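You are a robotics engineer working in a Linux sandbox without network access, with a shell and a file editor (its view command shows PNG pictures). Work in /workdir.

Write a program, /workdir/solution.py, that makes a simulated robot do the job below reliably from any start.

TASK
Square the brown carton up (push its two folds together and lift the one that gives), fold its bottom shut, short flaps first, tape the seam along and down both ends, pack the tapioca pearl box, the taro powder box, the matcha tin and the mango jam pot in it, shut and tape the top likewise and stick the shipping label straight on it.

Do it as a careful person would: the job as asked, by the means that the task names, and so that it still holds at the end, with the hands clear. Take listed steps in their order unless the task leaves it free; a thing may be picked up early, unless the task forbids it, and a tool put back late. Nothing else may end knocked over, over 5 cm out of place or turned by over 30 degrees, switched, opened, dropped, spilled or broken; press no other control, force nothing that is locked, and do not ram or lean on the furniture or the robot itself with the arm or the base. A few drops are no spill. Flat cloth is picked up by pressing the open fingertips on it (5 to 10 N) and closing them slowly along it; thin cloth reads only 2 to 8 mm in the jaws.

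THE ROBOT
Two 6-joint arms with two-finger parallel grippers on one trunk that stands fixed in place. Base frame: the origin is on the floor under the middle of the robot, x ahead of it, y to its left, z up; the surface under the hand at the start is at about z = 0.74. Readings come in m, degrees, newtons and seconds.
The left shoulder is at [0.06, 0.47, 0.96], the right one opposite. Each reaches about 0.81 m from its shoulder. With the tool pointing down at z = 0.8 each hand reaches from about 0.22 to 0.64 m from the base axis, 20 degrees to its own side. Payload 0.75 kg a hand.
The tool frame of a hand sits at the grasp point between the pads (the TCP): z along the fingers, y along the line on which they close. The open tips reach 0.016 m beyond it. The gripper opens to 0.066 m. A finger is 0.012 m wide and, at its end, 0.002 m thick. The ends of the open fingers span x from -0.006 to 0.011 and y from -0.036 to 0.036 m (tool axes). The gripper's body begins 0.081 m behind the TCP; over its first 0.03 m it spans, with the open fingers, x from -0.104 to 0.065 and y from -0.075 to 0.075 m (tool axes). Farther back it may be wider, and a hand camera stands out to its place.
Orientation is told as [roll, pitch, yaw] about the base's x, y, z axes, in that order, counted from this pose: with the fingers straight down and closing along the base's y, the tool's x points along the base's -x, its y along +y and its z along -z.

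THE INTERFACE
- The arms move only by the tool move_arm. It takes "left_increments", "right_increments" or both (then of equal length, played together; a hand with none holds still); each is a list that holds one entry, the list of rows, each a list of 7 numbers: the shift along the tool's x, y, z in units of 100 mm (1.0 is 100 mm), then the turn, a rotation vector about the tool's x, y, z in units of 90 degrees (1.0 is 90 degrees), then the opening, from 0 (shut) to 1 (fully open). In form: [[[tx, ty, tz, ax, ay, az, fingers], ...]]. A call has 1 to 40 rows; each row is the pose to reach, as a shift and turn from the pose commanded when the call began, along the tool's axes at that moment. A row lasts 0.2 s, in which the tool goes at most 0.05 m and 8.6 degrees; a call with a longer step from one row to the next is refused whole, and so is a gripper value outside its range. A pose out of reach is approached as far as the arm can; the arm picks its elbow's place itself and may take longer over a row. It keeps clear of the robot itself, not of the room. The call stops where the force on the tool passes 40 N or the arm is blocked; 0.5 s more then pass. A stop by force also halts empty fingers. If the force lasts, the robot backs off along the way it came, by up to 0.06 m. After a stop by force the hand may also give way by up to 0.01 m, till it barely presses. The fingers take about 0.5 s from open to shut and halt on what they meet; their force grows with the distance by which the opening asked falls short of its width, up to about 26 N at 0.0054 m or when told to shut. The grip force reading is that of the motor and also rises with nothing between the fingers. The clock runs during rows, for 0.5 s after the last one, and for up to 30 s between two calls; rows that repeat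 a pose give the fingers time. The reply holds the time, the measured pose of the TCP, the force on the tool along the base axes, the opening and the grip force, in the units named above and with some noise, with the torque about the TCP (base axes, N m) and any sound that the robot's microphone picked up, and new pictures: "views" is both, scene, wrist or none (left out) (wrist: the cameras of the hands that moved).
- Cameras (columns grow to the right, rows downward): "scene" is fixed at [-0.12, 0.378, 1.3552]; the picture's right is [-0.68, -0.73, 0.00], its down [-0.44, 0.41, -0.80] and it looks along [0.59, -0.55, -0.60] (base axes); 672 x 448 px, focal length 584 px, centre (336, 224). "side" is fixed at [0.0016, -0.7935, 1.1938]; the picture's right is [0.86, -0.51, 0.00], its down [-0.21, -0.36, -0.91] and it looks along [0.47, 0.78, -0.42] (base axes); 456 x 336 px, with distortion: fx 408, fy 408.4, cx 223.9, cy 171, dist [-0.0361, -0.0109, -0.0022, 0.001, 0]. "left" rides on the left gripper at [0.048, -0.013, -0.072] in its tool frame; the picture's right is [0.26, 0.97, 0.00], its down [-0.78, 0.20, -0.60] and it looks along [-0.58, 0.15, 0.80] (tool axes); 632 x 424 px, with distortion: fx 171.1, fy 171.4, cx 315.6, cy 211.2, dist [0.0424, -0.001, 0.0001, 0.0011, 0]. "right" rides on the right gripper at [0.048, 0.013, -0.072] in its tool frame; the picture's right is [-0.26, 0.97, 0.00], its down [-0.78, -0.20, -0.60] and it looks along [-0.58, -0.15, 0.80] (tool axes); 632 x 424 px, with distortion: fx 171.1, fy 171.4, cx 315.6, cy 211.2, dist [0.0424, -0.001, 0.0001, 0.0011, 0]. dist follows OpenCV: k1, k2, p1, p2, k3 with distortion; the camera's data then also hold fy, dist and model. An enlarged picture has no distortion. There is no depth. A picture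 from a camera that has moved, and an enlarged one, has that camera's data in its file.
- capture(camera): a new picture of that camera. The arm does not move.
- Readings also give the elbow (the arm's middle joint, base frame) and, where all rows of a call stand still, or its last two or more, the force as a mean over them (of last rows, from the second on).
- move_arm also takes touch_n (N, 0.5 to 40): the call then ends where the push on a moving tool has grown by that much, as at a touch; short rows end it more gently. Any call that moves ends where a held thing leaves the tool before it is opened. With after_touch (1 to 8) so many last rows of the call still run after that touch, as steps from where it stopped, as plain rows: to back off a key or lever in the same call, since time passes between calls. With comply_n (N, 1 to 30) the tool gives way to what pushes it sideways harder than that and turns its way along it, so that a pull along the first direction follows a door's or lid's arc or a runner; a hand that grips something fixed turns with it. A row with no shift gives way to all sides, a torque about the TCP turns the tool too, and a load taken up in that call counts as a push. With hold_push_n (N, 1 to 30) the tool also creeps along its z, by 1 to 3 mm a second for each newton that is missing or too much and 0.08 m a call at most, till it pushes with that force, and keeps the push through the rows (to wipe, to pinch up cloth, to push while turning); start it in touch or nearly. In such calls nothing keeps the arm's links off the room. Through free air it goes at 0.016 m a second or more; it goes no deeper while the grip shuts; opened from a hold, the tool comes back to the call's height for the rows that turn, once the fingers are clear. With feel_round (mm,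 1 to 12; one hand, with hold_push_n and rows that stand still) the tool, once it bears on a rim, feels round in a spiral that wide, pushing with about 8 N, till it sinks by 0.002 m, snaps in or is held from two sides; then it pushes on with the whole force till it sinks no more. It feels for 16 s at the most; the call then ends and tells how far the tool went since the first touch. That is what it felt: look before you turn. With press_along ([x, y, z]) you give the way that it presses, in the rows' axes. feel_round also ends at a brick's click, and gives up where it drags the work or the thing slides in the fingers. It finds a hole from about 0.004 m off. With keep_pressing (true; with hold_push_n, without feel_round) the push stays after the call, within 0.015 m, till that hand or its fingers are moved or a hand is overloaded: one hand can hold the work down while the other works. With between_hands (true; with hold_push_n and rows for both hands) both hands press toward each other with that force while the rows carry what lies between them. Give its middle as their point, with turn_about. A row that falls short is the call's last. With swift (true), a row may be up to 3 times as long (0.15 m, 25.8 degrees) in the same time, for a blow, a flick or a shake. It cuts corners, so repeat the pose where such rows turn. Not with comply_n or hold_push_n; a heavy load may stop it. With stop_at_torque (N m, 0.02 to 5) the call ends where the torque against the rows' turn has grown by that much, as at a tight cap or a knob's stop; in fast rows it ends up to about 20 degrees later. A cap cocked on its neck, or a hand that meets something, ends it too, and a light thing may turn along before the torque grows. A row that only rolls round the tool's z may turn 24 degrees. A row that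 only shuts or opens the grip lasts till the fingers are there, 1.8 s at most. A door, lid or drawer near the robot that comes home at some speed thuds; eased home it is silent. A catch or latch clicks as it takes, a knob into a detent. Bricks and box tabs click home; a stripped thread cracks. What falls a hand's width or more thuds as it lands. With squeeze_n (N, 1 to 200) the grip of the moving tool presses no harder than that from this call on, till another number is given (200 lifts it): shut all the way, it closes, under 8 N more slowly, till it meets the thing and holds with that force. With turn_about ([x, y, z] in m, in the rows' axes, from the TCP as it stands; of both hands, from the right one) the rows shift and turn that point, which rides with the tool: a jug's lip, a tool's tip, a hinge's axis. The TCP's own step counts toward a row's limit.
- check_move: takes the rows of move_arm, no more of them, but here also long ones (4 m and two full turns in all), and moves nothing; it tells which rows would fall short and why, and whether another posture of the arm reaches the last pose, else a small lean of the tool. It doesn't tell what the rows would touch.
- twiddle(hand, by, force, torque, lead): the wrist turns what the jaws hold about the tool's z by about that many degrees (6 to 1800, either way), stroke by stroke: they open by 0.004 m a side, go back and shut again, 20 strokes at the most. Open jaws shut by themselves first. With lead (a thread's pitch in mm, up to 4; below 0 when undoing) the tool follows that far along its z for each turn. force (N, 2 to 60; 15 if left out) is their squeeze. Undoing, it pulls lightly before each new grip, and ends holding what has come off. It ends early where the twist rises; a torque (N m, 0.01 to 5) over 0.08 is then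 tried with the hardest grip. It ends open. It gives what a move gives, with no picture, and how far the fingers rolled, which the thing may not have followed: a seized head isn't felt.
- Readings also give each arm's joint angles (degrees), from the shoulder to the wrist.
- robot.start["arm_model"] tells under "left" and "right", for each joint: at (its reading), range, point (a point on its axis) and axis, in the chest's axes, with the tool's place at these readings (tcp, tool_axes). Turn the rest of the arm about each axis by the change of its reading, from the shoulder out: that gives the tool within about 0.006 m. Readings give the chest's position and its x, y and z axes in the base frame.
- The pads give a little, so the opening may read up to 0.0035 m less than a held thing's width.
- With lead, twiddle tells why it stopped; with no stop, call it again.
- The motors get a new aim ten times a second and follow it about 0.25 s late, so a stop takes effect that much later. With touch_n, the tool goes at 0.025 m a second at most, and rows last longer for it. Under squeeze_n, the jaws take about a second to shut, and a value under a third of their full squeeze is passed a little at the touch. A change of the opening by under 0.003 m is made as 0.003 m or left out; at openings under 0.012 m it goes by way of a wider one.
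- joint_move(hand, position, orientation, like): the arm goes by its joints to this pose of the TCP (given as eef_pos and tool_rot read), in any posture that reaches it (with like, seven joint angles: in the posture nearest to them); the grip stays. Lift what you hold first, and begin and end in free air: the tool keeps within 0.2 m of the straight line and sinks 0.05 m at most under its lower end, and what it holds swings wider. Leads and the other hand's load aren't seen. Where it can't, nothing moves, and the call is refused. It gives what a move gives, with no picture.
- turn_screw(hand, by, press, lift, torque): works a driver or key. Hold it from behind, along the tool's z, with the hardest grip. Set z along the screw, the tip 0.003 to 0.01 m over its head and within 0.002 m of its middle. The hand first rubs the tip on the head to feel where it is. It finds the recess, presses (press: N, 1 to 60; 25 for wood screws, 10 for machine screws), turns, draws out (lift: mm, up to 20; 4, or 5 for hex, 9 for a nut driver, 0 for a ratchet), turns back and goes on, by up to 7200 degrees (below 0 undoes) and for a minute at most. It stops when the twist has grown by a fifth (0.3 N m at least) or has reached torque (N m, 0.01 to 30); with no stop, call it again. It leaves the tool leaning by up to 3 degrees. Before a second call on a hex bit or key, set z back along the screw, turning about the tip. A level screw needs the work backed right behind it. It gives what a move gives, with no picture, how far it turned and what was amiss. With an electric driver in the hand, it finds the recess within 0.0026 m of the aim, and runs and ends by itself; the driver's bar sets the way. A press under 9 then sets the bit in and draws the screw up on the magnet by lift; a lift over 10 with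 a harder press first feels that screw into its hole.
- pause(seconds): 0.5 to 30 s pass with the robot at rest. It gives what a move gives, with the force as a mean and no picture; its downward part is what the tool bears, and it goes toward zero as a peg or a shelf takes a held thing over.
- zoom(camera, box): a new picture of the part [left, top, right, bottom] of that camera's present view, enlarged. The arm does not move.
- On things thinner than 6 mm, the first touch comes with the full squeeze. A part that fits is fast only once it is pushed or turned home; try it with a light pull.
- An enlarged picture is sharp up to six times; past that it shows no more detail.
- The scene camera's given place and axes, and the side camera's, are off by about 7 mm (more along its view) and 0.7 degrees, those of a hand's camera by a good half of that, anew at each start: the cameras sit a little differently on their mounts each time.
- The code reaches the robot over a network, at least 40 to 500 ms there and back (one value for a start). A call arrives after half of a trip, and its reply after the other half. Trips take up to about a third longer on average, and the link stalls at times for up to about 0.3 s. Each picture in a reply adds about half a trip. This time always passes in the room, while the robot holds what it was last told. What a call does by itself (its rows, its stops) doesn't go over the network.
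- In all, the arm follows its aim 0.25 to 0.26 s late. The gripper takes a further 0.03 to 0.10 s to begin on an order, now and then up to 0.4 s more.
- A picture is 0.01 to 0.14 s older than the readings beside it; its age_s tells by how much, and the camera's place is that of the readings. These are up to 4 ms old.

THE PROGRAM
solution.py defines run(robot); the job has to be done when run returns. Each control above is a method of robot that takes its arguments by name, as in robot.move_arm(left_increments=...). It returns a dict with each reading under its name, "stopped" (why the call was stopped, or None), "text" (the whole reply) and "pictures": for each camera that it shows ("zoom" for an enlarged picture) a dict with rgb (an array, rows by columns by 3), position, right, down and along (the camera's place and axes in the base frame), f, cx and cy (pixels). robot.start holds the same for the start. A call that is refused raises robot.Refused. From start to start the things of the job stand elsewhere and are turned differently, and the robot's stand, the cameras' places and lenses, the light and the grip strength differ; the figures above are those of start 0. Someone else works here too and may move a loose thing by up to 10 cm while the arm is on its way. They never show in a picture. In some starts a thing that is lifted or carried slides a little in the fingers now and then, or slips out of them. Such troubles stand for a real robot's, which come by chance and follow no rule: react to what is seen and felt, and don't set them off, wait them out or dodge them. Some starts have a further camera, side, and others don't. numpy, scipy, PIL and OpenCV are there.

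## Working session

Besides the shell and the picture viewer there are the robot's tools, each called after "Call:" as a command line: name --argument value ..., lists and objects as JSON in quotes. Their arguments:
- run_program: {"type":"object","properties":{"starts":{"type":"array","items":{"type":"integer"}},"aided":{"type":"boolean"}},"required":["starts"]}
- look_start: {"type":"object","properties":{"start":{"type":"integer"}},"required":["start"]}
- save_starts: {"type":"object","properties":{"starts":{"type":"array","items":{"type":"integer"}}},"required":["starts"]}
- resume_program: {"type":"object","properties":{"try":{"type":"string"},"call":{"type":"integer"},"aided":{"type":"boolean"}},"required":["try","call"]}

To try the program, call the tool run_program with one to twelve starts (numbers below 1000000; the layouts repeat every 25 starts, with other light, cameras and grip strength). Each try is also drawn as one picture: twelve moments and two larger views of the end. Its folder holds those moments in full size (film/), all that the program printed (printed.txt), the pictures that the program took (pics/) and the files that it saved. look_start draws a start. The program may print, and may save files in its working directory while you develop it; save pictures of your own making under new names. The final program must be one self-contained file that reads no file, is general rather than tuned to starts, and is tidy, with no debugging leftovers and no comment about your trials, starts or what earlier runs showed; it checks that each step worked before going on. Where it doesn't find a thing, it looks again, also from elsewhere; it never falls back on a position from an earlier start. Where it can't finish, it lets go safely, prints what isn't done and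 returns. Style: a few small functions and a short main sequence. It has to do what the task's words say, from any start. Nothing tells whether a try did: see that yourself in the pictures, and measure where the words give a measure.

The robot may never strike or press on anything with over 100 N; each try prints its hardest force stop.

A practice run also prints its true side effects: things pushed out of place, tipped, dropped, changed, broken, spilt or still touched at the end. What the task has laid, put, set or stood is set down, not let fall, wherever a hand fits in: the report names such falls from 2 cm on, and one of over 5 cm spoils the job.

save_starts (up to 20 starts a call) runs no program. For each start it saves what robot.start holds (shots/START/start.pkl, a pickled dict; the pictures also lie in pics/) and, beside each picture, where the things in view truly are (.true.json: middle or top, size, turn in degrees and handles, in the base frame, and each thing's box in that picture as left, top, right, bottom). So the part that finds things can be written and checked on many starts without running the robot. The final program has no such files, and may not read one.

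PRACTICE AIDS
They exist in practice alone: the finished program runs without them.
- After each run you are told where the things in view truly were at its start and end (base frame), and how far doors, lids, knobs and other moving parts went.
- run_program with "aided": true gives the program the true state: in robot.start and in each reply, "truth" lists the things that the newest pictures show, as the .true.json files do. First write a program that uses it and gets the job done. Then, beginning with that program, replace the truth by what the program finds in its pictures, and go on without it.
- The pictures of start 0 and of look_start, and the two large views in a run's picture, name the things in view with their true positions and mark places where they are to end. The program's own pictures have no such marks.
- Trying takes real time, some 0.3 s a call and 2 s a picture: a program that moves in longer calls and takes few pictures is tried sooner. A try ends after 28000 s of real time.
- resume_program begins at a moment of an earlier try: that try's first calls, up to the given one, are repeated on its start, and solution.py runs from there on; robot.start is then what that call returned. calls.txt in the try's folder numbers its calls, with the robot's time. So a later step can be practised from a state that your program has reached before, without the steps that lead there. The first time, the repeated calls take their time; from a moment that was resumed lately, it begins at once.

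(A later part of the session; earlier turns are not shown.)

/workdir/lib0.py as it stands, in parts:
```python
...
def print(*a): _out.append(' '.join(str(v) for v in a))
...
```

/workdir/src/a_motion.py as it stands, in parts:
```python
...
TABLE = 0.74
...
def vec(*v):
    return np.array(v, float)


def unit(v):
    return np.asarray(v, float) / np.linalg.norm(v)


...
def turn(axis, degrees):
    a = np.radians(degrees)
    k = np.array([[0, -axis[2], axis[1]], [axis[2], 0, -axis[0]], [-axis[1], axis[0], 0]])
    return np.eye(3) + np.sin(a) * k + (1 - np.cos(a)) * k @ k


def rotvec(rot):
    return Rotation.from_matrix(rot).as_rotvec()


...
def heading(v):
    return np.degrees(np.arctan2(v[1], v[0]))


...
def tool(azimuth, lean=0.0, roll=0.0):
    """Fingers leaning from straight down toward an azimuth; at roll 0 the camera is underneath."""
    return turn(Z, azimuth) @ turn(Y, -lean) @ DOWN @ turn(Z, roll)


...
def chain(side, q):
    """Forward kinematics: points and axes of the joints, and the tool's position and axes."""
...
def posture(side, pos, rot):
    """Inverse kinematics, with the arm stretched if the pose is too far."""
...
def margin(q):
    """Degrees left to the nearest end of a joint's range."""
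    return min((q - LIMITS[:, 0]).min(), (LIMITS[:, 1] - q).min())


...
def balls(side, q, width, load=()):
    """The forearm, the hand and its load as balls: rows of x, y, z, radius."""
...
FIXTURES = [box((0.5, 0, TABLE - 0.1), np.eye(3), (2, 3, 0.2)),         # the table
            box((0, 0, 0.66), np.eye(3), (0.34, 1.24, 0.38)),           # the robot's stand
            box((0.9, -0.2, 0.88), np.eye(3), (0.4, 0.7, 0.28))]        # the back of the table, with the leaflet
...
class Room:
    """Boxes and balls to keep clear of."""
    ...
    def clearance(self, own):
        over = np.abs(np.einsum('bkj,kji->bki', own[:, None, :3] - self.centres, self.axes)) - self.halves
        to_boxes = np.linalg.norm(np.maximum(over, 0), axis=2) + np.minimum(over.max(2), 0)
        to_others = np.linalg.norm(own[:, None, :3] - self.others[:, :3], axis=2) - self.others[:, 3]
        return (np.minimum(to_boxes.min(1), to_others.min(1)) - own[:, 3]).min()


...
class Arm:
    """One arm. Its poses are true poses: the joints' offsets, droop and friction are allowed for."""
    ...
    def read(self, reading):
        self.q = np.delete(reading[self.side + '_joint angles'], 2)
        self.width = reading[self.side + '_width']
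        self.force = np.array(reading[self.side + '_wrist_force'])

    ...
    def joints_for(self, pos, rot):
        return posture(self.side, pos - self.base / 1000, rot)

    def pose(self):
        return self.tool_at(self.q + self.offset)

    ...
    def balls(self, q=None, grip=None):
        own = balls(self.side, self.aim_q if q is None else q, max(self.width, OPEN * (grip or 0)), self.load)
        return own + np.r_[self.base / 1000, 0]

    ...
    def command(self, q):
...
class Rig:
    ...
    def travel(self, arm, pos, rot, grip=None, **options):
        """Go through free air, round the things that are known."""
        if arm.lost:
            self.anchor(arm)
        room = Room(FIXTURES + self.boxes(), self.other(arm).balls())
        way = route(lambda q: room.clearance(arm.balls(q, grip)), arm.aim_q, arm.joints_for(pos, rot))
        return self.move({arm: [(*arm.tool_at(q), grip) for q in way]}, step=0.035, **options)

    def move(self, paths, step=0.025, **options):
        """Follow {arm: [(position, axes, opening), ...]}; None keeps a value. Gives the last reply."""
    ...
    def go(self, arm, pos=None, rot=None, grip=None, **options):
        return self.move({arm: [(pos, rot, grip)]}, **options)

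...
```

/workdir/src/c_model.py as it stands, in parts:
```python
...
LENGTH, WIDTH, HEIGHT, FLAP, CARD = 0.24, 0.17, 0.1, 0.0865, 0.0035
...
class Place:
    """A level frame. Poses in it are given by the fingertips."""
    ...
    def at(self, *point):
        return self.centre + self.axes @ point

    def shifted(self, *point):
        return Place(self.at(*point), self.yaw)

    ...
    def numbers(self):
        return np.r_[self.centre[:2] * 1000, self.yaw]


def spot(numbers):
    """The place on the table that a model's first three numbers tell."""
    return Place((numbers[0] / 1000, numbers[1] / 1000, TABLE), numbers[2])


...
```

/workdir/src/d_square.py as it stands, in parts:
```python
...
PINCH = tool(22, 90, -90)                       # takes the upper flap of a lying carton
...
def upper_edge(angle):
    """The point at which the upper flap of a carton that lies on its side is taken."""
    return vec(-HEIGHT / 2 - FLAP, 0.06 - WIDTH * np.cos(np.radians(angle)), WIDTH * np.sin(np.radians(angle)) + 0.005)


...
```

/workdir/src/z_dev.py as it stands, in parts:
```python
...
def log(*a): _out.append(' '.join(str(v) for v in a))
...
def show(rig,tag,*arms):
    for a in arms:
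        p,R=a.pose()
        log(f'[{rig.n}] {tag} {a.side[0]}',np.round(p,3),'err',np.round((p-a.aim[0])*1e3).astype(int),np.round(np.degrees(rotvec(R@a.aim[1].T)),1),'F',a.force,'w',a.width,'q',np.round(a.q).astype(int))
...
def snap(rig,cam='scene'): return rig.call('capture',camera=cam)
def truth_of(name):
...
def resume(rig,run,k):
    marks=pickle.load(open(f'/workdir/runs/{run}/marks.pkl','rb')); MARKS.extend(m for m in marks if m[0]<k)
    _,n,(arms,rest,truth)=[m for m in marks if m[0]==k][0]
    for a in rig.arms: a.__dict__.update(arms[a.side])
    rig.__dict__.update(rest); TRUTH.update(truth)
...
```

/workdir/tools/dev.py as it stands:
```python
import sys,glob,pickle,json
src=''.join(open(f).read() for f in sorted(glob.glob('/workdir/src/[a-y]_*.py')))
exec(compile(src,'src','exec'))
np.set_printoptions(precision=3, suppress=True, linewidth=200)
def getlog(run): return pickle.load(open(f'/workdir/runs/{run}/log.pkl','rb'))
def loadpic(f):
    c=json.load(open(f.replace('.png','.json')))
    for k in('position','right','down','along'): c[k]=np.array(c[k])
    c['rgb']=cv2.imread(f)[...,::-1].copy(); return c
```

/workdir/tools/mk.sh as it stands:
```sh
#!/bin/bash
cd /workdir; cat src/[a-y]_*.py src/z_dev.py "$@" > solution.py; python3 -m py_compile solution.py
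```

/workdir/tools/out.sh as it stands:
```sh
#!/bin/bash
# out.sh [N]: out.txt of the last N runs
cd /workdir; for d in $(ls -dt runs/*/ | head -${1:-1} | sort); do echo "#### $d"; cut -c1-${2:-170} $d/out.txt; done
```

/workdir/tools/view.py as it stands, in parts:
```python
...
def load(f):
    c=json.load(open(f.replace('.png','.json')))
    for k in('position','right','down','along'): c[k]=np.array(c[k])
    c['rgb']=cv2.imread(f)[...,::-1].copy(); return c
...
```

```bash
cd /workdir; python3 - <<'E'
import json,glob
for s in range(25):
    t=json.load(open(glob.glob(f'shots/{s}/pics/*scene.true.json')[0])) if glob.glob(f'shots/{s}/pics/*scene.true.json') else json.load(open(glob.glob(f'shots/{s}/*scene*.true.json')[0]))
    L=t if isinstance(t,list) else t.get('things',t)
    d={x['name']:x for x in L}
    c=d['brown carton']
    print(s,c['centre'][:2],round(c['yaw']+90),'|',*(f"{k[:4]}({v['centre'][0]:.2f},{v['centre'][1]:.2f})" for k,v in d.items() if k.split()[0] in('tapioca','taro','matcha','mango','shipping')))
E
```

```text
0 [0.405, -0.149] 3 | tapi(0.35,0.18) taro(0.48,0.17) matc(0.47,0.06) mang(0.37,0.07) ship(0.62,0.13)
1 [0.435, -0.125] 28 | tapi(0.32,0.24) taro(0.35,0.10) matc(0.47,0.14) mang(0.60,0.28) ship(0.59,0.15)
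2 [0.365, -0.142] 20 | tapi(0.35,0.15) taro(0.22,0.11) matc(0.46,0.06) mang(0.29,0.32) ship(0.58,0.11)
3 [0.44, -0.105] 0 | tapi(0.31,0.12) taro(0.41,0.24) matc(0.44,0.14) mang(0.52,0.27) ship(0.60,0.14)
4 [0.39, -0.155] 0 | tapi(0.36,0.07) taro(0.58,-0.03) matc(0.51,0.22) mang(0.29,0.17) ship(0.56,0.09)
5 [0.414, -0.086] 13 | tapi(0.30,0.17) taro(0.33,0.34) matc(0.39,0.10) mang(0.49,0.38) ship(0.55,0.21)
6 [0.424, -0.096] 0 | tapi(0.34,0.21) taro(0.40,0.31) matc(0.54,0.24) mang(0.46,0.11) ship(0.67,0.12)
7 [0.391, -0.183] 19 | tapi(0.31,0.07) taro(0.41,0.03) matc(0.34,0.17) mang(0.45,0.14) ship(0.60,0.04)
8 [0.518, -0.234] -4 | tapi(0.45,0.03) taro(0.31,0.05) matc(0.62,-0.06) mang(0.40,0.20) ship(0.60,0.07)
9 [0.39, -0.105] 0 | tapi(0.25,0.09) taro(0.40,0.27) matc(0.45,0.09) mang(0.38,0.18) ship(0.56,0.14)
10 [0.466, -0.115] 0 | tapi(0.54,0.06) taro(0.46,0.32) matc(0.56,0.18) mang(0.34,0.19) ship(0.65,0.18)
11 [0.351, -0.109] 9 | tapi(0.47,0.09) taro(0.35,0.35) matc(0.33,0.20) mang(0.37,0.09) ship(0.58,0.17)
12 [0.44, -0.205] 0 | tapi(0.33,0.01) taro(0.48,0.01) matc(0.44,0.14) mang(0.32,0.12) ship(0.60,0.04)
13 [0.467, -0.066] 11 | tapi(0.33,0.27) taro(0.32,0.12) matc(0.43,0.18) mang(0.53,0.28) ship(0.54,0.15)
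14 [0.34, -0.072] 11 | tapi(0.34,0.20) taro(0.42,0.12) matc(0.39,0.29) mang(0.49,0.29) ship(0.55,0.14)
15 [0.43, -0.181] 17 | tapi(0.55,0.23) taro(0.36,0.04) matc(0.63,-0.08) mang(0.32,0.14) ship(0.58,0.06)
16 [0.44, -0.105] 0 | tapi(0.35,0.23) taro(0.41,0.09) matc(0.30,0.12) mang(0.48,0.25) ship(0.60,0.14)
17 [0.505, -0.151] 3 | tapi(0.40,0.22) taro(0.54,0.08) matc(0.62,0.30) mang(0.36,0.09) ship(0.65,0.13)
18 [0.483, -0.193] 25 | tapi(0.31,0.14) taro(0.34,0.01) matc(0.45,0.01) mang(0.44,0.17) ship(0.60,0.05)
19 [0.44, -0.105] 0 | tapi(0.34,0.07) taro(0.45,0.10) matc(0.36,0.21) mang(0.46,0.23) ship(0.60,0.14)
20 [0.423, -0.142] 30 | tapi(0.30,0.13) taro(0.42,0.18) matc(0.53,0.15) mang(0.51,0.30) ship(0.66,0.10)
21 [0.44, -0.055] 0 | tapi(0.49,0.23) taro(0.48,0.34) matc(0.52,0.12) mang(0.38,0.27) ship(0.60,0.19)
22 [0.396, -0.146] -6 | tapi(0.36,0.04) taro(0.44,0.19) matc(0.46,0.05) mang(0.59,0.24) ship(0.60,0.04)
23 [0.417, -0.135] 13 | tapi(0.38,0.08) taro(0.37,0.22) matc(0.48,0.10) mang(0.49,0.21) ship(0.62,0.13)
24 [0.44, -0.205] 0 | tapi(0.33,-0.01) taro(0.45,0.19) matc(0.44,0.04) mang(0.63,-0.09) ship(0.60,0.04)
```

```bash
cd /workdir; cat > exp/t1.py <<'E'
def main(rig):
    resume(rig,'085_start1',2)
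    arm=rig.right
    def now():
        snap(rig); return spot(truth_of('carton'))
    def trial(tag,pt,rot,force,way):
        flat=now(); t0=flat.numbers()
        def press(p,h): return p.pose(vec(*pt,h),rot,1)
        rig.travel(arm,*press(flat,.05)); rig.move({arm:[press(flat,.011)]},step=.012)
        arm.push=-force*Z; rig.go(arm)
        c=flat.at(*pt,0); last=vec(0,0,0)
        for dx,dy,dyaw in way:
            d=vec(dx,dy,0)-last; last=vec(dx,dy,0)
            arm.push=-force*Z+(.43*force*unit(d) if np.linalg.norm(d)>1e-4 else 0)
            p=Place(c+last,flat.yaw+dyaw).shifted(-pt[0],-pt[1],0)
            rig.move({arm:[press(p,.011)]},step=.008)
        show(rig,tag,arm)
        arm.push=0*Z; rig.move({arm:[(arm.aim[0]+u*Z,None,None) for u in(.003,.04)]})
        f=now(); log(tag,'moved',((f.at(*pt,0)-c)*1e3).round()[:2],round(f.yaw-flat.yaw,1),'asked',way[-1],f.numbers().round())
    trial('shift',(0,-.12),tool(0),14,[(-.06,-.06,0)])
    for tilt in(-1.5,1.5):
        trial(f'turn tilt{tilt}',(0,-.12),turn(X,tilt)@tool(0),14,[(0,0,-10)])
    trial('corner',(-.042,-.12),turn(X,1)@tool(0),14,[(0,0,-10)])
    trial('corner-',(-.042,-.12),turn(X,-1)@tool(0),14,[(0,0,-10)])
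    trial('flaps',(-.09,-.12),tool(0),14,[(0,0,-10)])
    trial('shuffle',(0,-.12),tool(0),14,[(-.04,0,-6),(0,0,-12)])
    trial('across',(0,-.12),tool(90),14,[(0,0,10)])
E
tools/mk.sh exp/t1.py
```

```text
(no output)
```

Call:
resume_program --try "085_start1" --call 57 --aided true

```text
start 1: the program ran to its end; ended at 214 s after 57 calls; force stops 0; side effects: none; picture: runs/086_start1/film.png
truly, at the start (base frame, m): brown carton middle [0.435, -0.125, 0.742], turned -62.0 degrees; tapioca pearl box middle [0.321, 0.245, 0.76], turned -9.0 degrees; brown carton inside top [0.395, -0.146, 0.828], turned -62.0 degrees; taro powder box middle [0.352, 0.101, 0.758], turned 67.0 degrees; matcha tin middle [0.465, 0.144, 0.76], turned 144.0 degrees; mango jam pot middle [0.601, 0.278, 0.76], turned 63.0 degrees; shipping label middle [0.59, 0.153, 0.815], turned -123.0 degrees; label feeder middle [0.611, 0.139, 0.777], turned -123.0 degrees; brown carton left bottom flap middle [0.339, -0.136, 0.749], turned to 0.0 degrees (shut 90.0, open 0.0); brown carton front bottom flap middle [0.352, -0.169, 0.742], turned to 0.0 degrees (shut 90.0, open 0.0); brown carton left wall middle [0.418, -0.094, 0.749], turned to 2.0 degrees (shut 90.0, open 0.0); brown carton left top flap middle [0.498, -0.051, 0.749], turned to 0.0 degrees (shut 90.0, open 0.0); brown carton front top flap middle [0.518, -0.08, 0.742], turned to 0.0 degrees (shut 90.0, open 0.0); brown carton back bottom flap middle [0.432, -0.319, 0.752], turned to 0.0 degrees (shut 90.0, open 0.0); brown carton back wall middle [0.515, -0.274, 0.752], turned to 178.0 degrees (shut 90.0, open 0.0); brown carton right bottom flap middle [0.452, -0.348, 0.745], turned to -0.0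 degrees (shut 90.0, open 0.0)
truly, at the end (base frame, m): brown carton middle [0.446, -0.2, 0.742], turned -98.0 degrees; tapioca pearl box middle [0.321, 0.245, 0.76], turned -9.0 degrees; brown carton inside top [0.402, -0.195, 0.828], turned -98.0 degrees; taro powder box middle [0.352, 0.101, 0.758], turned 67.0 degrees; matcha tin middle [0.465, 0.144, 0.76], turned 144.0 degrees; mango jam pot middle [0.601, 0.278, 0.76], turned 63.0 degrees; shipping label middle [0.59, 0.153, 0.815], turned -123.0 degrees; brown carton back wall middle [0.424, -0.369, 0.752], turned to 178.0 degrees (shut 90.0, open 0.0); brown carton back top flap middle [0.517, -0.381, 0.752], turned to 0.0 degrees (shut 90.0, open 0.0); brown carton back bottom flap middle [0.331, -0.356, 0.751], turned to 0.4 degrees (shut 90.0, open 0.0); brown carton front top flap middle [0.539, -0.213, 0.742], turned to 0.1 degrees (shut 90.0, open 0.0); brown carton left wall middle [0.451, -0.166, 0.749], turned to 2.0 degrees (shut 90.0, open 0.0); brown carton front bottom flap middle [0.353, -0.188, 0.742], turned to 0.1 degrees (shut 90.0, open 0.0); brown carton left top flap middle [0.54, -0.177, 0.749], turned to 0.0 degrees (shut 90.0, open 0.0); brown carton left bottom flap middle [0.362, -0.154, 0.749], turned to 0.0 degrees (shut 90.0, open 0.0); red tape gun middle [0.462, -0.624, 0.769], turned 0.0 degrees
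truly, parts that move: brown carton left bottom flap turns from 90 (shut) to 0 (open) degrees: 0 at the start, 0 to 0 on the way, 0 at the end; brown carton front bottom flap turns from 90 (shut) to 0 (open) degrees: 0 at the start, 0 to 0.1 on the way, 0.1 at the end; brown carton left wall turns from 90 (shut) to 0 (open) degrees: 2 at the start, 2 to 2 on the way, 2 at the end; brown carton left top flap turns from 90 (shut) to 0 (open) degrees: 0 at the start, 0 to 0 on the way, 0 at the end; brown carton front top flap turns from 90 (shut) to 0 (open) degrees: 0 at the start, 0 to 0.1 on the way, 0.1 at the end; brown carton back bottom flap turns from 90 (shut) to 0 (open) degrees: 0 at the start, 0 to 0.5 on the way, 0.4 at the end; brown carton back wall turns from 90 (shut) to 0 (open) degrees: 178 at the start, 178 to 178 on the way, 178 at the end; brown carton right bottom flap turns from 90 (shut) to 0 (open) degrees: -0 at the start, -0.1 to 0.1 on the way, -0 at the end
```

```bash
cd /workdir; tools/out.sh 1
```

```text
#### runs/086_start1/
[62] shift r [ 0.429 -0.295  0.767] err [-2 -4  0] [-0.7  0.6 -1. ] F [6.6 5.3 7.4] w 0.0659 q [ 26  31 106  -2  42  -2]
shift moved [-63. -65.] -2.0 asked (-0.06, -0.06, 0) [ 376. -188.   26.]
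[69] turn tilt-1.5 r [ 0.424 -0.299  0.767] err [-4 -3  0] [-0.6  0.8  2.6] F [-8.6 -5.3 27.7] w 0.0651 q [ 27  30 108  -4  42   8]
turn tilt-1.5 moved [-1.  0.] -1.0 asked (0, 0, -10) [ 377. -187.   25.]
[76] turn tilt1.5 r [ 0.427 -0.297  0.766] err [ 0 -1 -1] [-0.2 -0.2  2.5] F [ 3.5  1.3 17.2] w 0.0659 q [ 26  30 108   0  40   5]
turn tilt1.5 moved [-1.  1.] -10.0 asked (0, 0, -10) [ 396. -179.   15.]
[83] corner r [ 0.386 -0.308  0.766] err [-1 -2 -1] [-0.3 -0.1  0.9] F [-1.7 -2.2 26.6] w 0.0659 q [ 27  25 118   0  35  18]
corner moved [ 0. -1.] -10.0 asked (0, 0, -10) [ 418. -184.    5.]
[90] corner- r [ 0.383 -0.307  0.767] err [-4  0  0] [-0.5  0.4  4. ] F [-8.3 -3.7 31. ] w 0.0647 q [ 28  25 118  -3  37  29]
corner- moved [-1.  1.] -1.0 asked (0, 0, -10) [ 419. -184.    4.]
[97] flaps r [ 0.335 -0.309  0.766] err [-2  1 -1] [-0.   0.1  2.6] F [-2.3 -2.  21.9] w 0.0655 q [ 31  20 128  -1  30  33]
flaps moved [0. 0.] -9.0 asked (0, 0, -10) [ 438. -198.   -5.]
[105] shuffle r [ 0.428 -0.317  0.767] err [1 1 0] [ 0.1 -0.2  0.3] F [-11.4  -1.4  19.4] w 0.0651 q [ 24  29 110  -1  40  38]
shuffle moved [2. 1.] -10.0 asked (0, 0, -12) [ 461. -201.  -15.]
[112] across r [ 0.431 -0.32   0.766] err [ 1 -3 -1] [ 0.1  0.1 -3.5] F [-1.2 -0.7 22.5] w 0.0655 q [ 23  29 109  -1  40 -60]
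across moved [-1. -2.] 7.0 asked (0, 0, 10) [ 446. -200.   -8.]
```

```bash
cd /workdir; cat runs/085_start5/out.txt | tail -12 | cut -c1-220; cat > exp/t2.py <<'E'
def main(rig):
    rng=np.random.default_rng(1); res=[]
    room=Room(FIXTURES[1:2])
    for k in range(400):
        arm=rig.arms[k%2]
        while 1:
            if k%4==0: 
                flat=spot((rng.uniform(400,480),rng.uniform(-200,-100),rng.uniform(-20,10))); pos,rot,_=flat.pose(vec(-.135,.045,0),tool(rng.uniform(-60,-20),rng.uniform(30,50),rng.choice([90,-90])))
            elif k%4==1:
                flat=spot((rng.uniform(400,480),rng.uniform(-220,-100),rng.uniform(-20,10))); pos,rot,_=flat.pose(upper_edge(rng.uniform(45,70))-.02*X,PINCH)
            else:
                pos=vec(rng.uniform(.18,.4),rng.uniform(-.3,.3),rng.uniform(.75,.95)); rot=tool(rng.uniform(-90,90),rng.uniform(0,90),rng.uniform(-180,180))
            q=posture(arm.side,pos,rot); c=room.clearance(balls(arm.side,q,.066))
            if margin(q)>3 and -.04<c<.025: break
        p0,r0=arm.sent
        row=[*(r0.T@(pos-p0)*10).tolist(),*(rotvec(r0.T@rot)*2/np.pi).tolist(),1.0]
        try: t=rig.robot.check_move(**{arm.side+'_increments':[[row]]})['text']
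        except rig.robot.Refused as e: t='REF '+str(e)
        res.append((k%4,arm.side,pos,rot,q,c,t))
    pickle.dump(res,open('checks.pkl','wb'))
E
tools/mk.sh exp/t2.py
```

```text
[41] label 545 204 6 sh 0.73 e -2 -3 -1  
[41] tape g 363 -551 27 sh 0.71 e -7 -3 0  
== 1 make_room at call 41
[44] tape g 363 -554 27 sh 0.71 e -7 -5 0  
[51] tape g 371 -646 1 sh 0.78 e -8 -6 0  
[51] goal [ 440. -140.    6.]
== 2 open_carton at call 51
[57] carton 410 -89 13 sh 0.99 e -4 -3 0  
[68] carton 449 -146 3 sh 0.98 e -4 -4 -1  
[71] TEXT left hand out of reach, approached as far as the arm can: row 1 (row 1: the arm would meet the robot's body; short by 0.008 m and 0.0 degrees)
[72] TEXT left hand out of reach, approached as far as the arm can: row 1 (row 1: the arm would meet the robot's body; short by 0.034 m and 3.0 degrees)
FAIL Failed('a pose is out of reach') open_carton:1472 > push_folds:914 > pin_flat:902 > bear_down:893 > move:335 > judge:347
```

Call:
run_program --starts '[5]' --aided true

```text
start 5: the program ran to its end; ended at 30 s after 400 calls; force stops 0; side effects: none; picture: runs/087_start5/film.png
truly, at the start (base frame, m): brown carton middle [0.414, -0.086, 0.742], turned -77.0 degrees; tapioca pearl box middle [0.298, 0.167, 0.76], turned -92.0 degrees; brown carton inside top [0.371, -0.096, 0.828], turned -77.0 degrees; taro powder box middle [0.33, 0.341, 0.758], turned 78.0 degrees; matcha tin middle [0.393, 0.105, 0.76], turned 157.0 degrees; mango jam pot middle [0.487, 0.375, 0.76], turned 149.0 degrees; shipping label middle [0.547, 0.207, 0.815], turned -83.0 degrees; brown carton left bottom flap middle [0.318, -0.072, 0.749], turned to 0.0 degrees (shut 90.0, open 0.0); brown carton front bottom flap middle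 [0.323, -0.107, 0.742], turned to 0.0 degrees (shut 90.0, open 0.0); brown carton left wall middle [0.406, -0.052, 0.749], turned to 2.0 degrees (shut 90.0, open 0.0); label feeder middle [0.573, 0.21, 0.777], turned -83.0 degrees; brown carton back bottom flap middle [0.361, -0.273, 0.752], turned to 0.0 degrees (shut 90.0, open 0.0); brown carton left top flap middle [0.494, -0.031, 0.749], turned to 0.0 degrees (shut 90.0, open 0.0); brown carton front top flap middle [0.505, -0.065, 0.742], turned to 0.0 degrees (shut 90.0, open 0.0); brown carton back wall middle [0.452, -0.251, 0.752], turned to 178.0 degrees (shut 90.0, open 0.0); brown carton right bottom flap middle [0.372, -0.306, 0.745], turned to -0.0 degrees (shut 90.0, open 0.0)
truly, at the end (base frame, m): brown carton middle [0.414, -0.086, 0.742], turned -77.0 degrees; tapioca pearl box middle [0.298, 0.167, 0.76], turned -92.0 degrees; brown carton inside top [0.371, -0.096, 0.828], turned -77.0 degrees; taro powder box middle [0.33, 0.341, 0.758], turned 78.0 degrees; matcha tin middle [0.393, 0.105, 0.76], turned 157.0 degrees; mango jam pot middle [0.487, 0.375, 0.76], turned 149.0 degrees; shipping label middle [0.547, 0.207, 0.815], turned -83.0 degrees; brown carton left bottom flap middle [0.318, -0.072, 0.749], turned to 0.0 degrees (shut 90.0, open 0.0); brown carton front bottom flap middle [0.323, -0.107, 0.742], turned to 0.0 degrees (shut 90.0, open 0.0); brown carton left wall middle [0.406, -0.052, 0.749], turned to 2.0 degrees (shut 90.0, open 0.0); label feeder middle [0.573, 0.21, 0.777], turned -83.0 degrees; brown carton back bottom flap middle [0.361, -0.273, 0.752], turned to 0.0 degrees (shut 90.0, open 0.0); brown carton left top flap middle [0.494, -0.031, 0.749], turned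 to 0.0 degrees (shut 90.0, open 0.0); brown carton front top flap middle [0.505, -0.065, 0.742], turned to 0.0 degrees (shut 90.0, open 0.0); brown carton back wall middle [0.452, -0.251, 0.752], turned to 178.0 degrees (shut 90.0, open 0.0); brown carton right bottom flap middle [0.372, -0.306, 0.745], turned to -0.0 degrees (shut 90.0, open 0.0)
truly, parts that move: brown carton left bottom flap turns from 90 (shut) to 0 (open) degrees: 0 at the start, 0 to 0 on the way, 0 at the end; brown carton front bottom flap turns from 90 (shut) to 0 (open) degrees: 0 at the start, 0 to 0 on the way, 0 at the end; brown carton left wall turns from 90 (shut) to 0 (open) degrees: 2 at the start, 2 to 2 on the way, 2 at the end; brown carton back bottom flap turns from 90 (shut) to 0 (open) degrees: 0 at the start, 0 to 0 on the way, 0 at the end; brown carton left top flap turns from 90 (shut) to 0 (open) degrees: 0 at the start, 0 to 0 on the way, 0 at the end; brown carton front top flap turns from 90 (shut) to 0 (open) degrees: 0 at the start, 0 to 0 on the way, 0 at the end; brown carton back wall turns from 90 (shut) to 0 (open) degrees: 178 at the start, 178 to 178 on the way, 178 at the end; brown carton right bottom flap turns from 90 (shut) to 0 (open) degrees: -0 at the start, -0 to -0 on the way, -0 at the end
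```

```bash
cd /workdir; python3 - <<'E'
import pickle,glob,collections,re
f=sorted(glob.glob('runs/*_start5/checks.pkl'))[-1]; R=pickle.load(open(f,'rb'))
c=collections.Counter(re.sub(r'[\d.]+','#',r[-1])[:230] for r in R)
for k,v in c.most_common(12): print(v,repr(k))
E
```

```text
114 'every row is in reach'
41 "right hand would fall short: row # (row #: the arm would meet the robot's body; short by # m and # degrees; no clear posture reaches the last pose from here; it does with the tool turned by [-#, #, -#] degrees about the base axes)"
40 "right hand would fall short: row # (row #: the arm would meet the robot's body; short by # m and # degrees; no clear posture reaches the last pose from here; it does with the tool turned by [-#, #, #] degrees about the base axes)"
33 "left hand would fall short: row # (row #: the arm would meet the robot's body; short by # m and # degrees; no clear posture reaches the last pose from here; it does with the tool turned by [#, #, #] degrees about the base axes)"
32 'left hand would fall short: row # (row #: joint # at its end (# is at the shoulder); short by # m and # degrees; another posture of the arm reaches the last pose)'
23 "left hand would fall short: row # (row #: the arm would meet the robot's body; short by # m and # degrees; no clear posture reaches the last pose from here; it does with the tool turned by [-#, #, -#] degrees about the base axes)"
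15 'right hand would fall short: row # (row #: joint # at its end (# is at the shoulder); short by # m and # degrees; another posture of the arm reaches the last pose)'
14 "left hand would fall short: row # (row #: the arm would meet the robot's body; short by # m and # degrees; no clear posture reaches the last pose from here; it does with the tool turned by [#, #, -#] degrees about the base axes)"
13 "left hand would fall short: row # (row #: the arm would meet the robot's body; short by # m and # degrees; no clear posture reaches the last pose from here)"
9 'left hand would fall short: row # (row #: joint # at its end (# is at the shoulder); short by # m and # degrees; no clear posture reaches the last pose from here; it does with the tool turned by [-#, #, -#] degrees about the base '
9 "right hand would fall short: row # (row #: the arm would meet the robot's body; short by # m and # degrees; no clear posture reaches the last pose from here)"
8 "right hand would fall short: row # (row #: the arm would meet the robot's body; short by # m and # degrees; another posture of the arm reaches the last pose)"
```

```bash
cd /workdir; cat > tmp/ko.py <<'E'
exec(open('/workdir/tools/dev.py').read())
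import re
R=pickle.load(open('runs/087_start5/checks.pkl','rb'))
R=[r for r in R if 'every row' in r[-1] or "robot's body" in r[-1]]
bad=np.array(['body' in r[-1] for r in R]); c=np.array([r[5] for r in R]); kind=np.array([r[0] for r in R])
for k in range(4):
    m=kind==k
    print(k,'ok c',np.percentile(c[m&~bad],[0,10,50]).round(3),'bad c',np.percentile(c[m&bad],[50,90,100]).round(3),m.sum(),(m&bad).sum())
P=np.array([r[2] for r in R]); Rm=np.array([r[3] for r in R])
W=np.array([chain(r[1],r[4])[0][2:4] for r in R])
def cl(p,verbose=False):
    x0,z0=p[:2]; out=[]
    def d(pts): 
        o=np.stack([pts[...,0]-x0,pts[...,2]-z0],-1); return np.linalg.norm(np.maximum(o,0),axis=-1)+np.minimum(o.max(-1),0)
    for b in p[2:].reshape(-1,4):
        for s in(1,-1): out.append(d(P+Rm@vec(b[0],s*b[1],b[2]))-b[3])
    return np.min(out,0)
from scipy.optimize import minimize
best=None; rng=np.random.default_rng(0)
for t in range(30):
    p0=np.r_[.17,.85,np.array([[0,.0,-.09,.04],[-.06,0,-.11,.03],[.04,0,-.08,.02],[0,.05,-.09,.03]]).ravel()]+rng.normal(size=18)*.012
    f=lambda p:np.logaddexp(0,np.where(bad,1,-1)*cl(p)/.002).sum()+((p-p0)**2).sum()*200
    r=minimize(f,p0,method='Powell',options=dict(maxiter=15))
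    e=((cl(r.x)<0)!=bad).sum()
    if best is None or (e,r.fun)<best[:2]: best=(e,r.fun,r.x); print(e,round(r.fun,1),r.x[:2],r.x[2:].reshape(-1,4).round(3).tolist())
E
timeout 550 python3 tmp/ko.py
```

```text
0 ok c [0.002 0.01  0.017] bad c [-0.01   0.006  0.011] 78 56
1 ok c [-0.015 -0.01   0.007] bad c [-0.022 -0.007  0.004] 100 75
2 ok c [-0.022 -0.011  0.005] bad c [-0.021 -0.006  0.004] 70 33
3 ok c [-0.011 -0.006  0.007] bad c [-0.023 -0.008  0.001] 65 35
8 31.6 [0.18  0.836] [[-0.005, -0.0, -0.16, 0.036], [-0.099, -0.004, -0.113, 0.017], [0.01, -0.034, 0.006, 0.006], [-0.003, -0.027, -0.069, 0.048]]
7 33.9 [0.167 0.823] [[-0.005, -0.0, -0.161, 0.051], [-0.099, 0.006, -0.11, 0.031], [-0.001, -0.027, -0.019, 0.044], [0.001, 0.032, -0.079, 0.057]]
```

```bash
cd /workdir; cat > tmp/pin.py <<'E'
exec(open('/workdir/tools/dev.py').read())
start=pickle.load(open('shots/0/start.pkl','rb'))
L,Rr=Arm('left',start),Arm('right',start)
stand=Room(FIXTURES[1:2])
def ev(flat,rot,y=.045):
    pos,r,_=flat.pose(vec(-HEIGHT/2-FLAP-.01,y,.002),rot,0)
    q=L.joints_for(pos,r); L.push=-18*Z
    qc=posture('left',*L.command(q))
    pos2,r2,_=flat.pose(vec(-HEIGHT/2-FLAP+.014,y,.006),rot,0)
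    return min(margin(q),margin(L.joints_for(pos2,r2))),stand.clearance(balls('left',qc,.066))*1e3,q
for name,rot in [('-25,43,90',tool(-25,43,90)),('-30,40,-90',tool(-30,40,-90)),('-40,40,90',tool(-40,40,90)),('-40,35,90',tool(-40,35,90)),('-25,35,90',tool(-25,35,90))]:
    print(name)
    for yaw in(-12,-3,6):
        print(' yaw',yaw,*(f'| y{y}: '+' '.join('%d/%d'%ev(spot((x,y,yaw)),rot)[:2] for x in(420,440,460,480)) for y in(-130,-160,-190)))
print('pinch')
for yaw in(-12,-3,6):
    def e2(flat):
        q=Rr.joints_for(*flat.pose(upper_edge(62)-.02*X,PINCH)[:2]); return margin(q),stand.clearance(balls('right',q,.066))*1e3
    print(' yaw',yaw,*(f'| y{y}: '+' '.join('%d/%d'%e2(spot((x,y,yaw))) for x in(420,440,460,480)) for y in(-130,-160,-190)))
print(ev(spot((440,-140,6)),tool(-30,40,-90)))
E
python3 tmp/pin.py; grep -h goal runs/08[45]*/out.txt
```

```text
-25,43,90
 yaw -12 | y-130: 19/-35 18/-15 16/4 15/24 | y-160: 19/-34 19/-14 18/5 16/25 | y-190: 15/-33 14/-13 13/6 11/26
 yaw -3 | y-130: 19/-40 18/-20 17/0 16/14 | y-160: 14/-39 14/-19 13/0 11/13 | y-190: 9/-39 8/-19 7/0 5/13
 yaw 6 | y-130: 13/-39 12/-19 11/0 10/5 | y-160: 7/-39 6/-19 5/0 4/4 | y-190: -1/-39 -2/-19 -5/0 -8/4
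-30,40,-90
 yaw -12 | y-130: -3/4 -1/18 -4/31 0/46 | y-160: -2/4 1/18 6/30 11/46 | y-190: 6/4 11/17 14/30 12/45
 yaw -3 | y-130: -4/-15 -2/4 -4/16 0/28 | y-160: -2/-15 0/4 3/16 7/28 | y-190: 4/-15 7/4 8/15 7/27
 yaw 6 | y-130: -4/-28 -3/-9 -3/9 0/17 | y-160: -1/-29 0/-9 3/9 6/17 | y-190: 1/-29 0/-9 -1/8 -3/16
-40,40,90
 yaw -12 | y-130: 6/-33 5/-12 4/7 3/27 | y-160: 8/-31 8/-11 7/8 7/28 | y-190: 12/-31 11/-11 11/8 11/28
 yaw -3 | y-130: 16/-41 15/-21 14/-1 13/18 | y-160: 18/-41 17/-21 16/-1 15/18 | y-190: 13/-41 12/-21 11/-1 10/18
 yaw 6 | y-130: 18/-45 17/-25 16/-5 15/14 | y-160: 13/-44 12/-24 11/-5 10/14 | y-190: 7/-44 6/-24 4/-5 2/14
-40,35,90
 yaw -12 | y-130: 9/-26 8/-6 8/13 9/32 | y-160: 13/-26 13/-6 13/13 13/32 | y-190: 17/-26 15/-6 14/12 12/32
 yaw -3 | y-130: 18/-35 18/-15 18/4 17/24 | y-160: 18/-35 17/-15 15/4 14/24 | y-190: 12/-35 11/-15 10/4 8/24
 yaw 6 | y-130: 18/-37 17/-18 16/1 14/21 | y-160: 12/-37 11/-18 10/1 8/21 | y-190: 5/-38 4/-18 2/1 0/21
-25,35,90
 yaw -12 | y-130: 20/-23 20/-3 19/16 19/36 | y-160: 19/-23 18/-3 17/16 15/36 | y-190: 14/-23 13/-3 11/16 10/36
 yaw -3 | y-130: 19/-27 18/-7 17/11 16/31 | y-160: 14/-27 13/-7 12/11 10/31 | y-190: 7/-27 6/-8 4/11 2/31
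 yaw 6 | y-130: 13/-26 12/-7 11/12 10/32 | y-160: 6/-27 5/-7 4/12 2/32 | y-190: -4/-27 -8/-7 -12/11 -12/29
pinch
 yaw -12 | y-130: 36/-32 36/-12 36/5 36/5 | y-160: 38/-32 38/-12 38/5 38/5 | y-190: 37/-32 38/-12 38/5 39/5
 yaw -3 | y-130: 38/-28 38/-8 39/5 39/5 | y-160: 32/-28 32/-8 33/5 34/5 | y-190: 26/-28 27/-8 27/5 28/5
 yaw 6 | y-130: 27/-18 28/1 29/5 30/5 | y-160: 22/-18 22/1 23/5 25/5 | y-190: 16/-18 17/1 18/5 20/5
(np.float64(-4.018797503883519), np.float64(-9.376872498789018), array([ 78.89 ,  56.987,  66.584, -50.475,  42.977, 179.019]))
[51] goal [ 460. -190.  -15.]
[54] goal [ 460. -190.  -15.]
[96] goal [ 460. -190.  -15.]
[51] goal [ 460. -190.  -15.]
[51] goal [ 460. -190.  -15.]
[51] goal [ 440. -160.    0.]
[66] goal [ 450. -210.  -15.]
[51] goal [ 460. -190.  -15.]
[57] goal [ 460. -190.  -15.]
[51] goal [ 440. -140.    6.]
```

```bash
cd /workdir; cat >> tmp/pin.py <<'E'
print('-----')
places=[(450,-150,8),(450,-160,3),(455,-170,-5),(460,-190,-15),(460,-190,-5)]
for roll in(-90,-80,-100):
  for az in(-25,-32,-40,-48):
    for lean in(38,45):
        print(roll,az,lean,*('%d/%d(%d)'%(*ev(spot(p),tool(az,lean,roll))[:2],ev(spot(p),tool(az,lean,roll))[2][5]) for p in places))
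E
python3 tmp/pin.py | sed -n '/-----/,$p'
```

```text
-----
-90 -25 38 0/-1(174) 2/4(172) 7/19(167) 13/37(156) 7/21(162)
-90 -25 45 -2/-14(-175) -3/-8(-175) -4/-3(-175) -3/14(-178) -2/-2(177)
-90 -32 38 4/2(170) 7/9(167) 13/23(161) 15/46(145) 10/26(156)
-90 -32 45 -3/-9(-176) -4/-4(-176) -2/0(-176) -4/25(179) 0/2(175)
-90 -40 38 9/10(165) 13/17(161) 16/31(152) 11/57(127) 12/34(146)
-90 -40 45 -4/-4(-177) -3/-3(-178) -2/8(-177) 0/39(175) 2/12(172)
-90 -48 38 14/17(158) 15/23(152) 12/41(138) 8/64(98) 13/44(132)
-90 -48 45 -4/-3(-179) -4/1(179) -4/21(-179) -2/55(152) 8/24(165)
-80 -25 38 6/0(164) 8/5(162) 12/19(157) 13/37(146) 7/21(152)
-80 -25 45 0/-14(174) 0/-8(174) 0/-3(174) 3/14(171) 7/-2(167)
-80 -32 38 9/3(160) 11/10(157) 14/23(151) 15/46(135) 10/26(146)
-80 -32 45 1/-9(173) 1/-4(173) 1/0(173) 5/25(169) 9/2(165)
-80 -40 38 12/10(155) 13/17(151) 16/31(142) 11/57(117) 12/34(136)
-80 -40 45 2/-4(172) 3/-3(171) 2/8(172) 4/39(165) 12/12(162)
-80 -48 38 14/18(148) 15/23(142) 12/41(128) 8/62(88) 13/44(122)
-80 -48 45 4/-3(170) 5/1(169) 4/21(170) -2/55(142) 8/24(155)
-100 -25 38 -3/-4(-175) -3/1(-177) -2/18(177) 8/37(166) 2/21(172)
-100 -25 45 6/-14(-165) 6/-8(-165) 4/-3(-165) -2/14(-168) -1/-2(-172)
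-100 -32 38 -4/0(-179) -2/5(177) 3/23(171) 15/46(155) 8/26(166)
-100 -32 45 6/-9(-166) 4/-4(-166) 2/0(-166) -2/25(-170) -4/2(-174)
-100 -40 38 0/5(175) 3/13(171) 12/31(162) 11/57(137) 12/34(156)
-100 -40 45 4/-4(-167) 2/-3(-168) 0/8(-167) 0/39(-174) -2/12(-177)
-100 -48 38 6/13(168) 12/22(162) 12/41(148) 8/68(108) 13/44(142)
-100 -48 45 1/-3(-169) 0/1(-170) -2/20(-169) -2/55(162) 0/24(175)
```

```bash
cd /workdir; cat > tmp/ko2.py <<'E'
exec(open('/workdir/tools/dev.py').read())
R=pickle.load(open('runs/087_start5/checks.pkl','rb'))
rows=[]
for r in R:
    if r[0]==1:
        m=re.search(r'short by ([\d.]+) m',r[-1])
        rows.append((round(heading(r[3][:,2])),int(r[2][0]*1e3),int((r[2][2]-TABLE)*1e3),int(r[5]*1e3),m.group(1) if m else 'ok'))
for r in sorted(rows,key=lambda r:r[1]): 
    if r[3]>-16: print(r,end=' ')
E
python3 tmp/ko2.py; cat runs/085_start0/out.txt | cut -c1-150 | tail -22
```

```text
(32, 254, 152, -13, '0.017') (31, 256, 149, -12, '0.023') (31, 257, 159, -11, '0.01') (29, 264, 160, -5, '0.011') (27, 265, 150, -5, '0.02') (16, 265, 158, -12, '0.01') (8, 267, 158, -12, '0.01') (10, 267, 138, -12, '0.026') (10, 269, 139, -10, '0.023') (11, 270, 147, -8, '0.017') (19, 271, 149, -5, '0.018') (6, 272, 152, -7, '0.014') (31, 273, 156, 4, '0.011') (20, 274, 161, -1, '0.007') (7, 275, 138, -11, '0.023') (26, 279, 158, 7, 'ok') (30, 279, 163, 9, 'ok') (6, 279, 153, -1, '0.012') (4, 280, 140, -9, '0.024') (17, 280, 147, -2, '0.017') (20, 281, 136, -13, '0.025') (8, 281, 160, 0, 'ok') (25, 282, 145, -4, '0.018') (16, 282, 140, -9, '0.022') (2, 285, 158, 4, 'ok') (30, 286, 139, -10, '0.013') (29, 286, 164, 14, 'ok') (21, 286, 136, -13, '0.027') (17, 286, 160, 9, 'ok') (6, 289, 163, 9, 'ok') (23, 290, 135, -14, 'ok') (28, 291, 160, 10, 'ok') (17, 292, 146, -3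, 'ok') (21, 292, 157, 7, 'ok') (22, 294, 145, -4, 'ok') (31, 294, 154, 4, 'ok') (23, 294, 137, -12, 'ok') (30, 297, 162, 12, 'ok') (17, 297, 153, 3, 'ok') (7, 297, 161, 11, 'ok') (7, 300, 157, 7, 'ok') (26, 300, 135, -14, 'ok') (18, 300, 148, -1, 'ok') (24, 303, 164, 14, 'ok') (15, 304, 143, -6, 'ok') (4, 305, 159, 9, 'ok') (22, 305, 156, 6, 'ok') (19, 306, 150, 0, 'ok') == 0 survey at call 0
[41] tapioc 342 187 176 sh 0.76 e -6 2 0  
[41] taro p 471 178 81 sh 0.67 e -6 3 0  
[41] matcha 464 63 0 sh 0.61 e -5 2 0  
[41] mango  364 74 7 sh 0.66 e -6 2 7  
[41] label 619 132 19 sh 0.70 e -6 3 0  
[41] tape g 393 -586 12 sh 0.82 e -3 4 0  
== 1 make_room at call 41
[44] tape g 395 -587 12 sh 0.70 e -1 3 0  
[51] tape g 373 -642 1 sh 0.73 e 0 2 1  
[51] goal [ 460. -190.  -15.]
== 2 open_carton at call 51
[57] carton 401 -147 4 sh 0.99 e -4 2 1  
[68] carton 464 -185 -17 sh 0.96 e -4 3 0  
[75] NOTE table, sag, ledge [1.  1.3 3.9 2.6]
== 3 stand_sleeve at call 89
[95] carton 472 -184 -21 52 sh 0.89 e -4 5 0 rw=52 
== 4 square_up at call 103
[109] carton 365 -146 -35 67 sh 0.96 e -6 3 0 rw=66 
[136] carton 351 -159 -35 88 sh 0.99 e -5 3 0 rw=87 
== end at call 136
```

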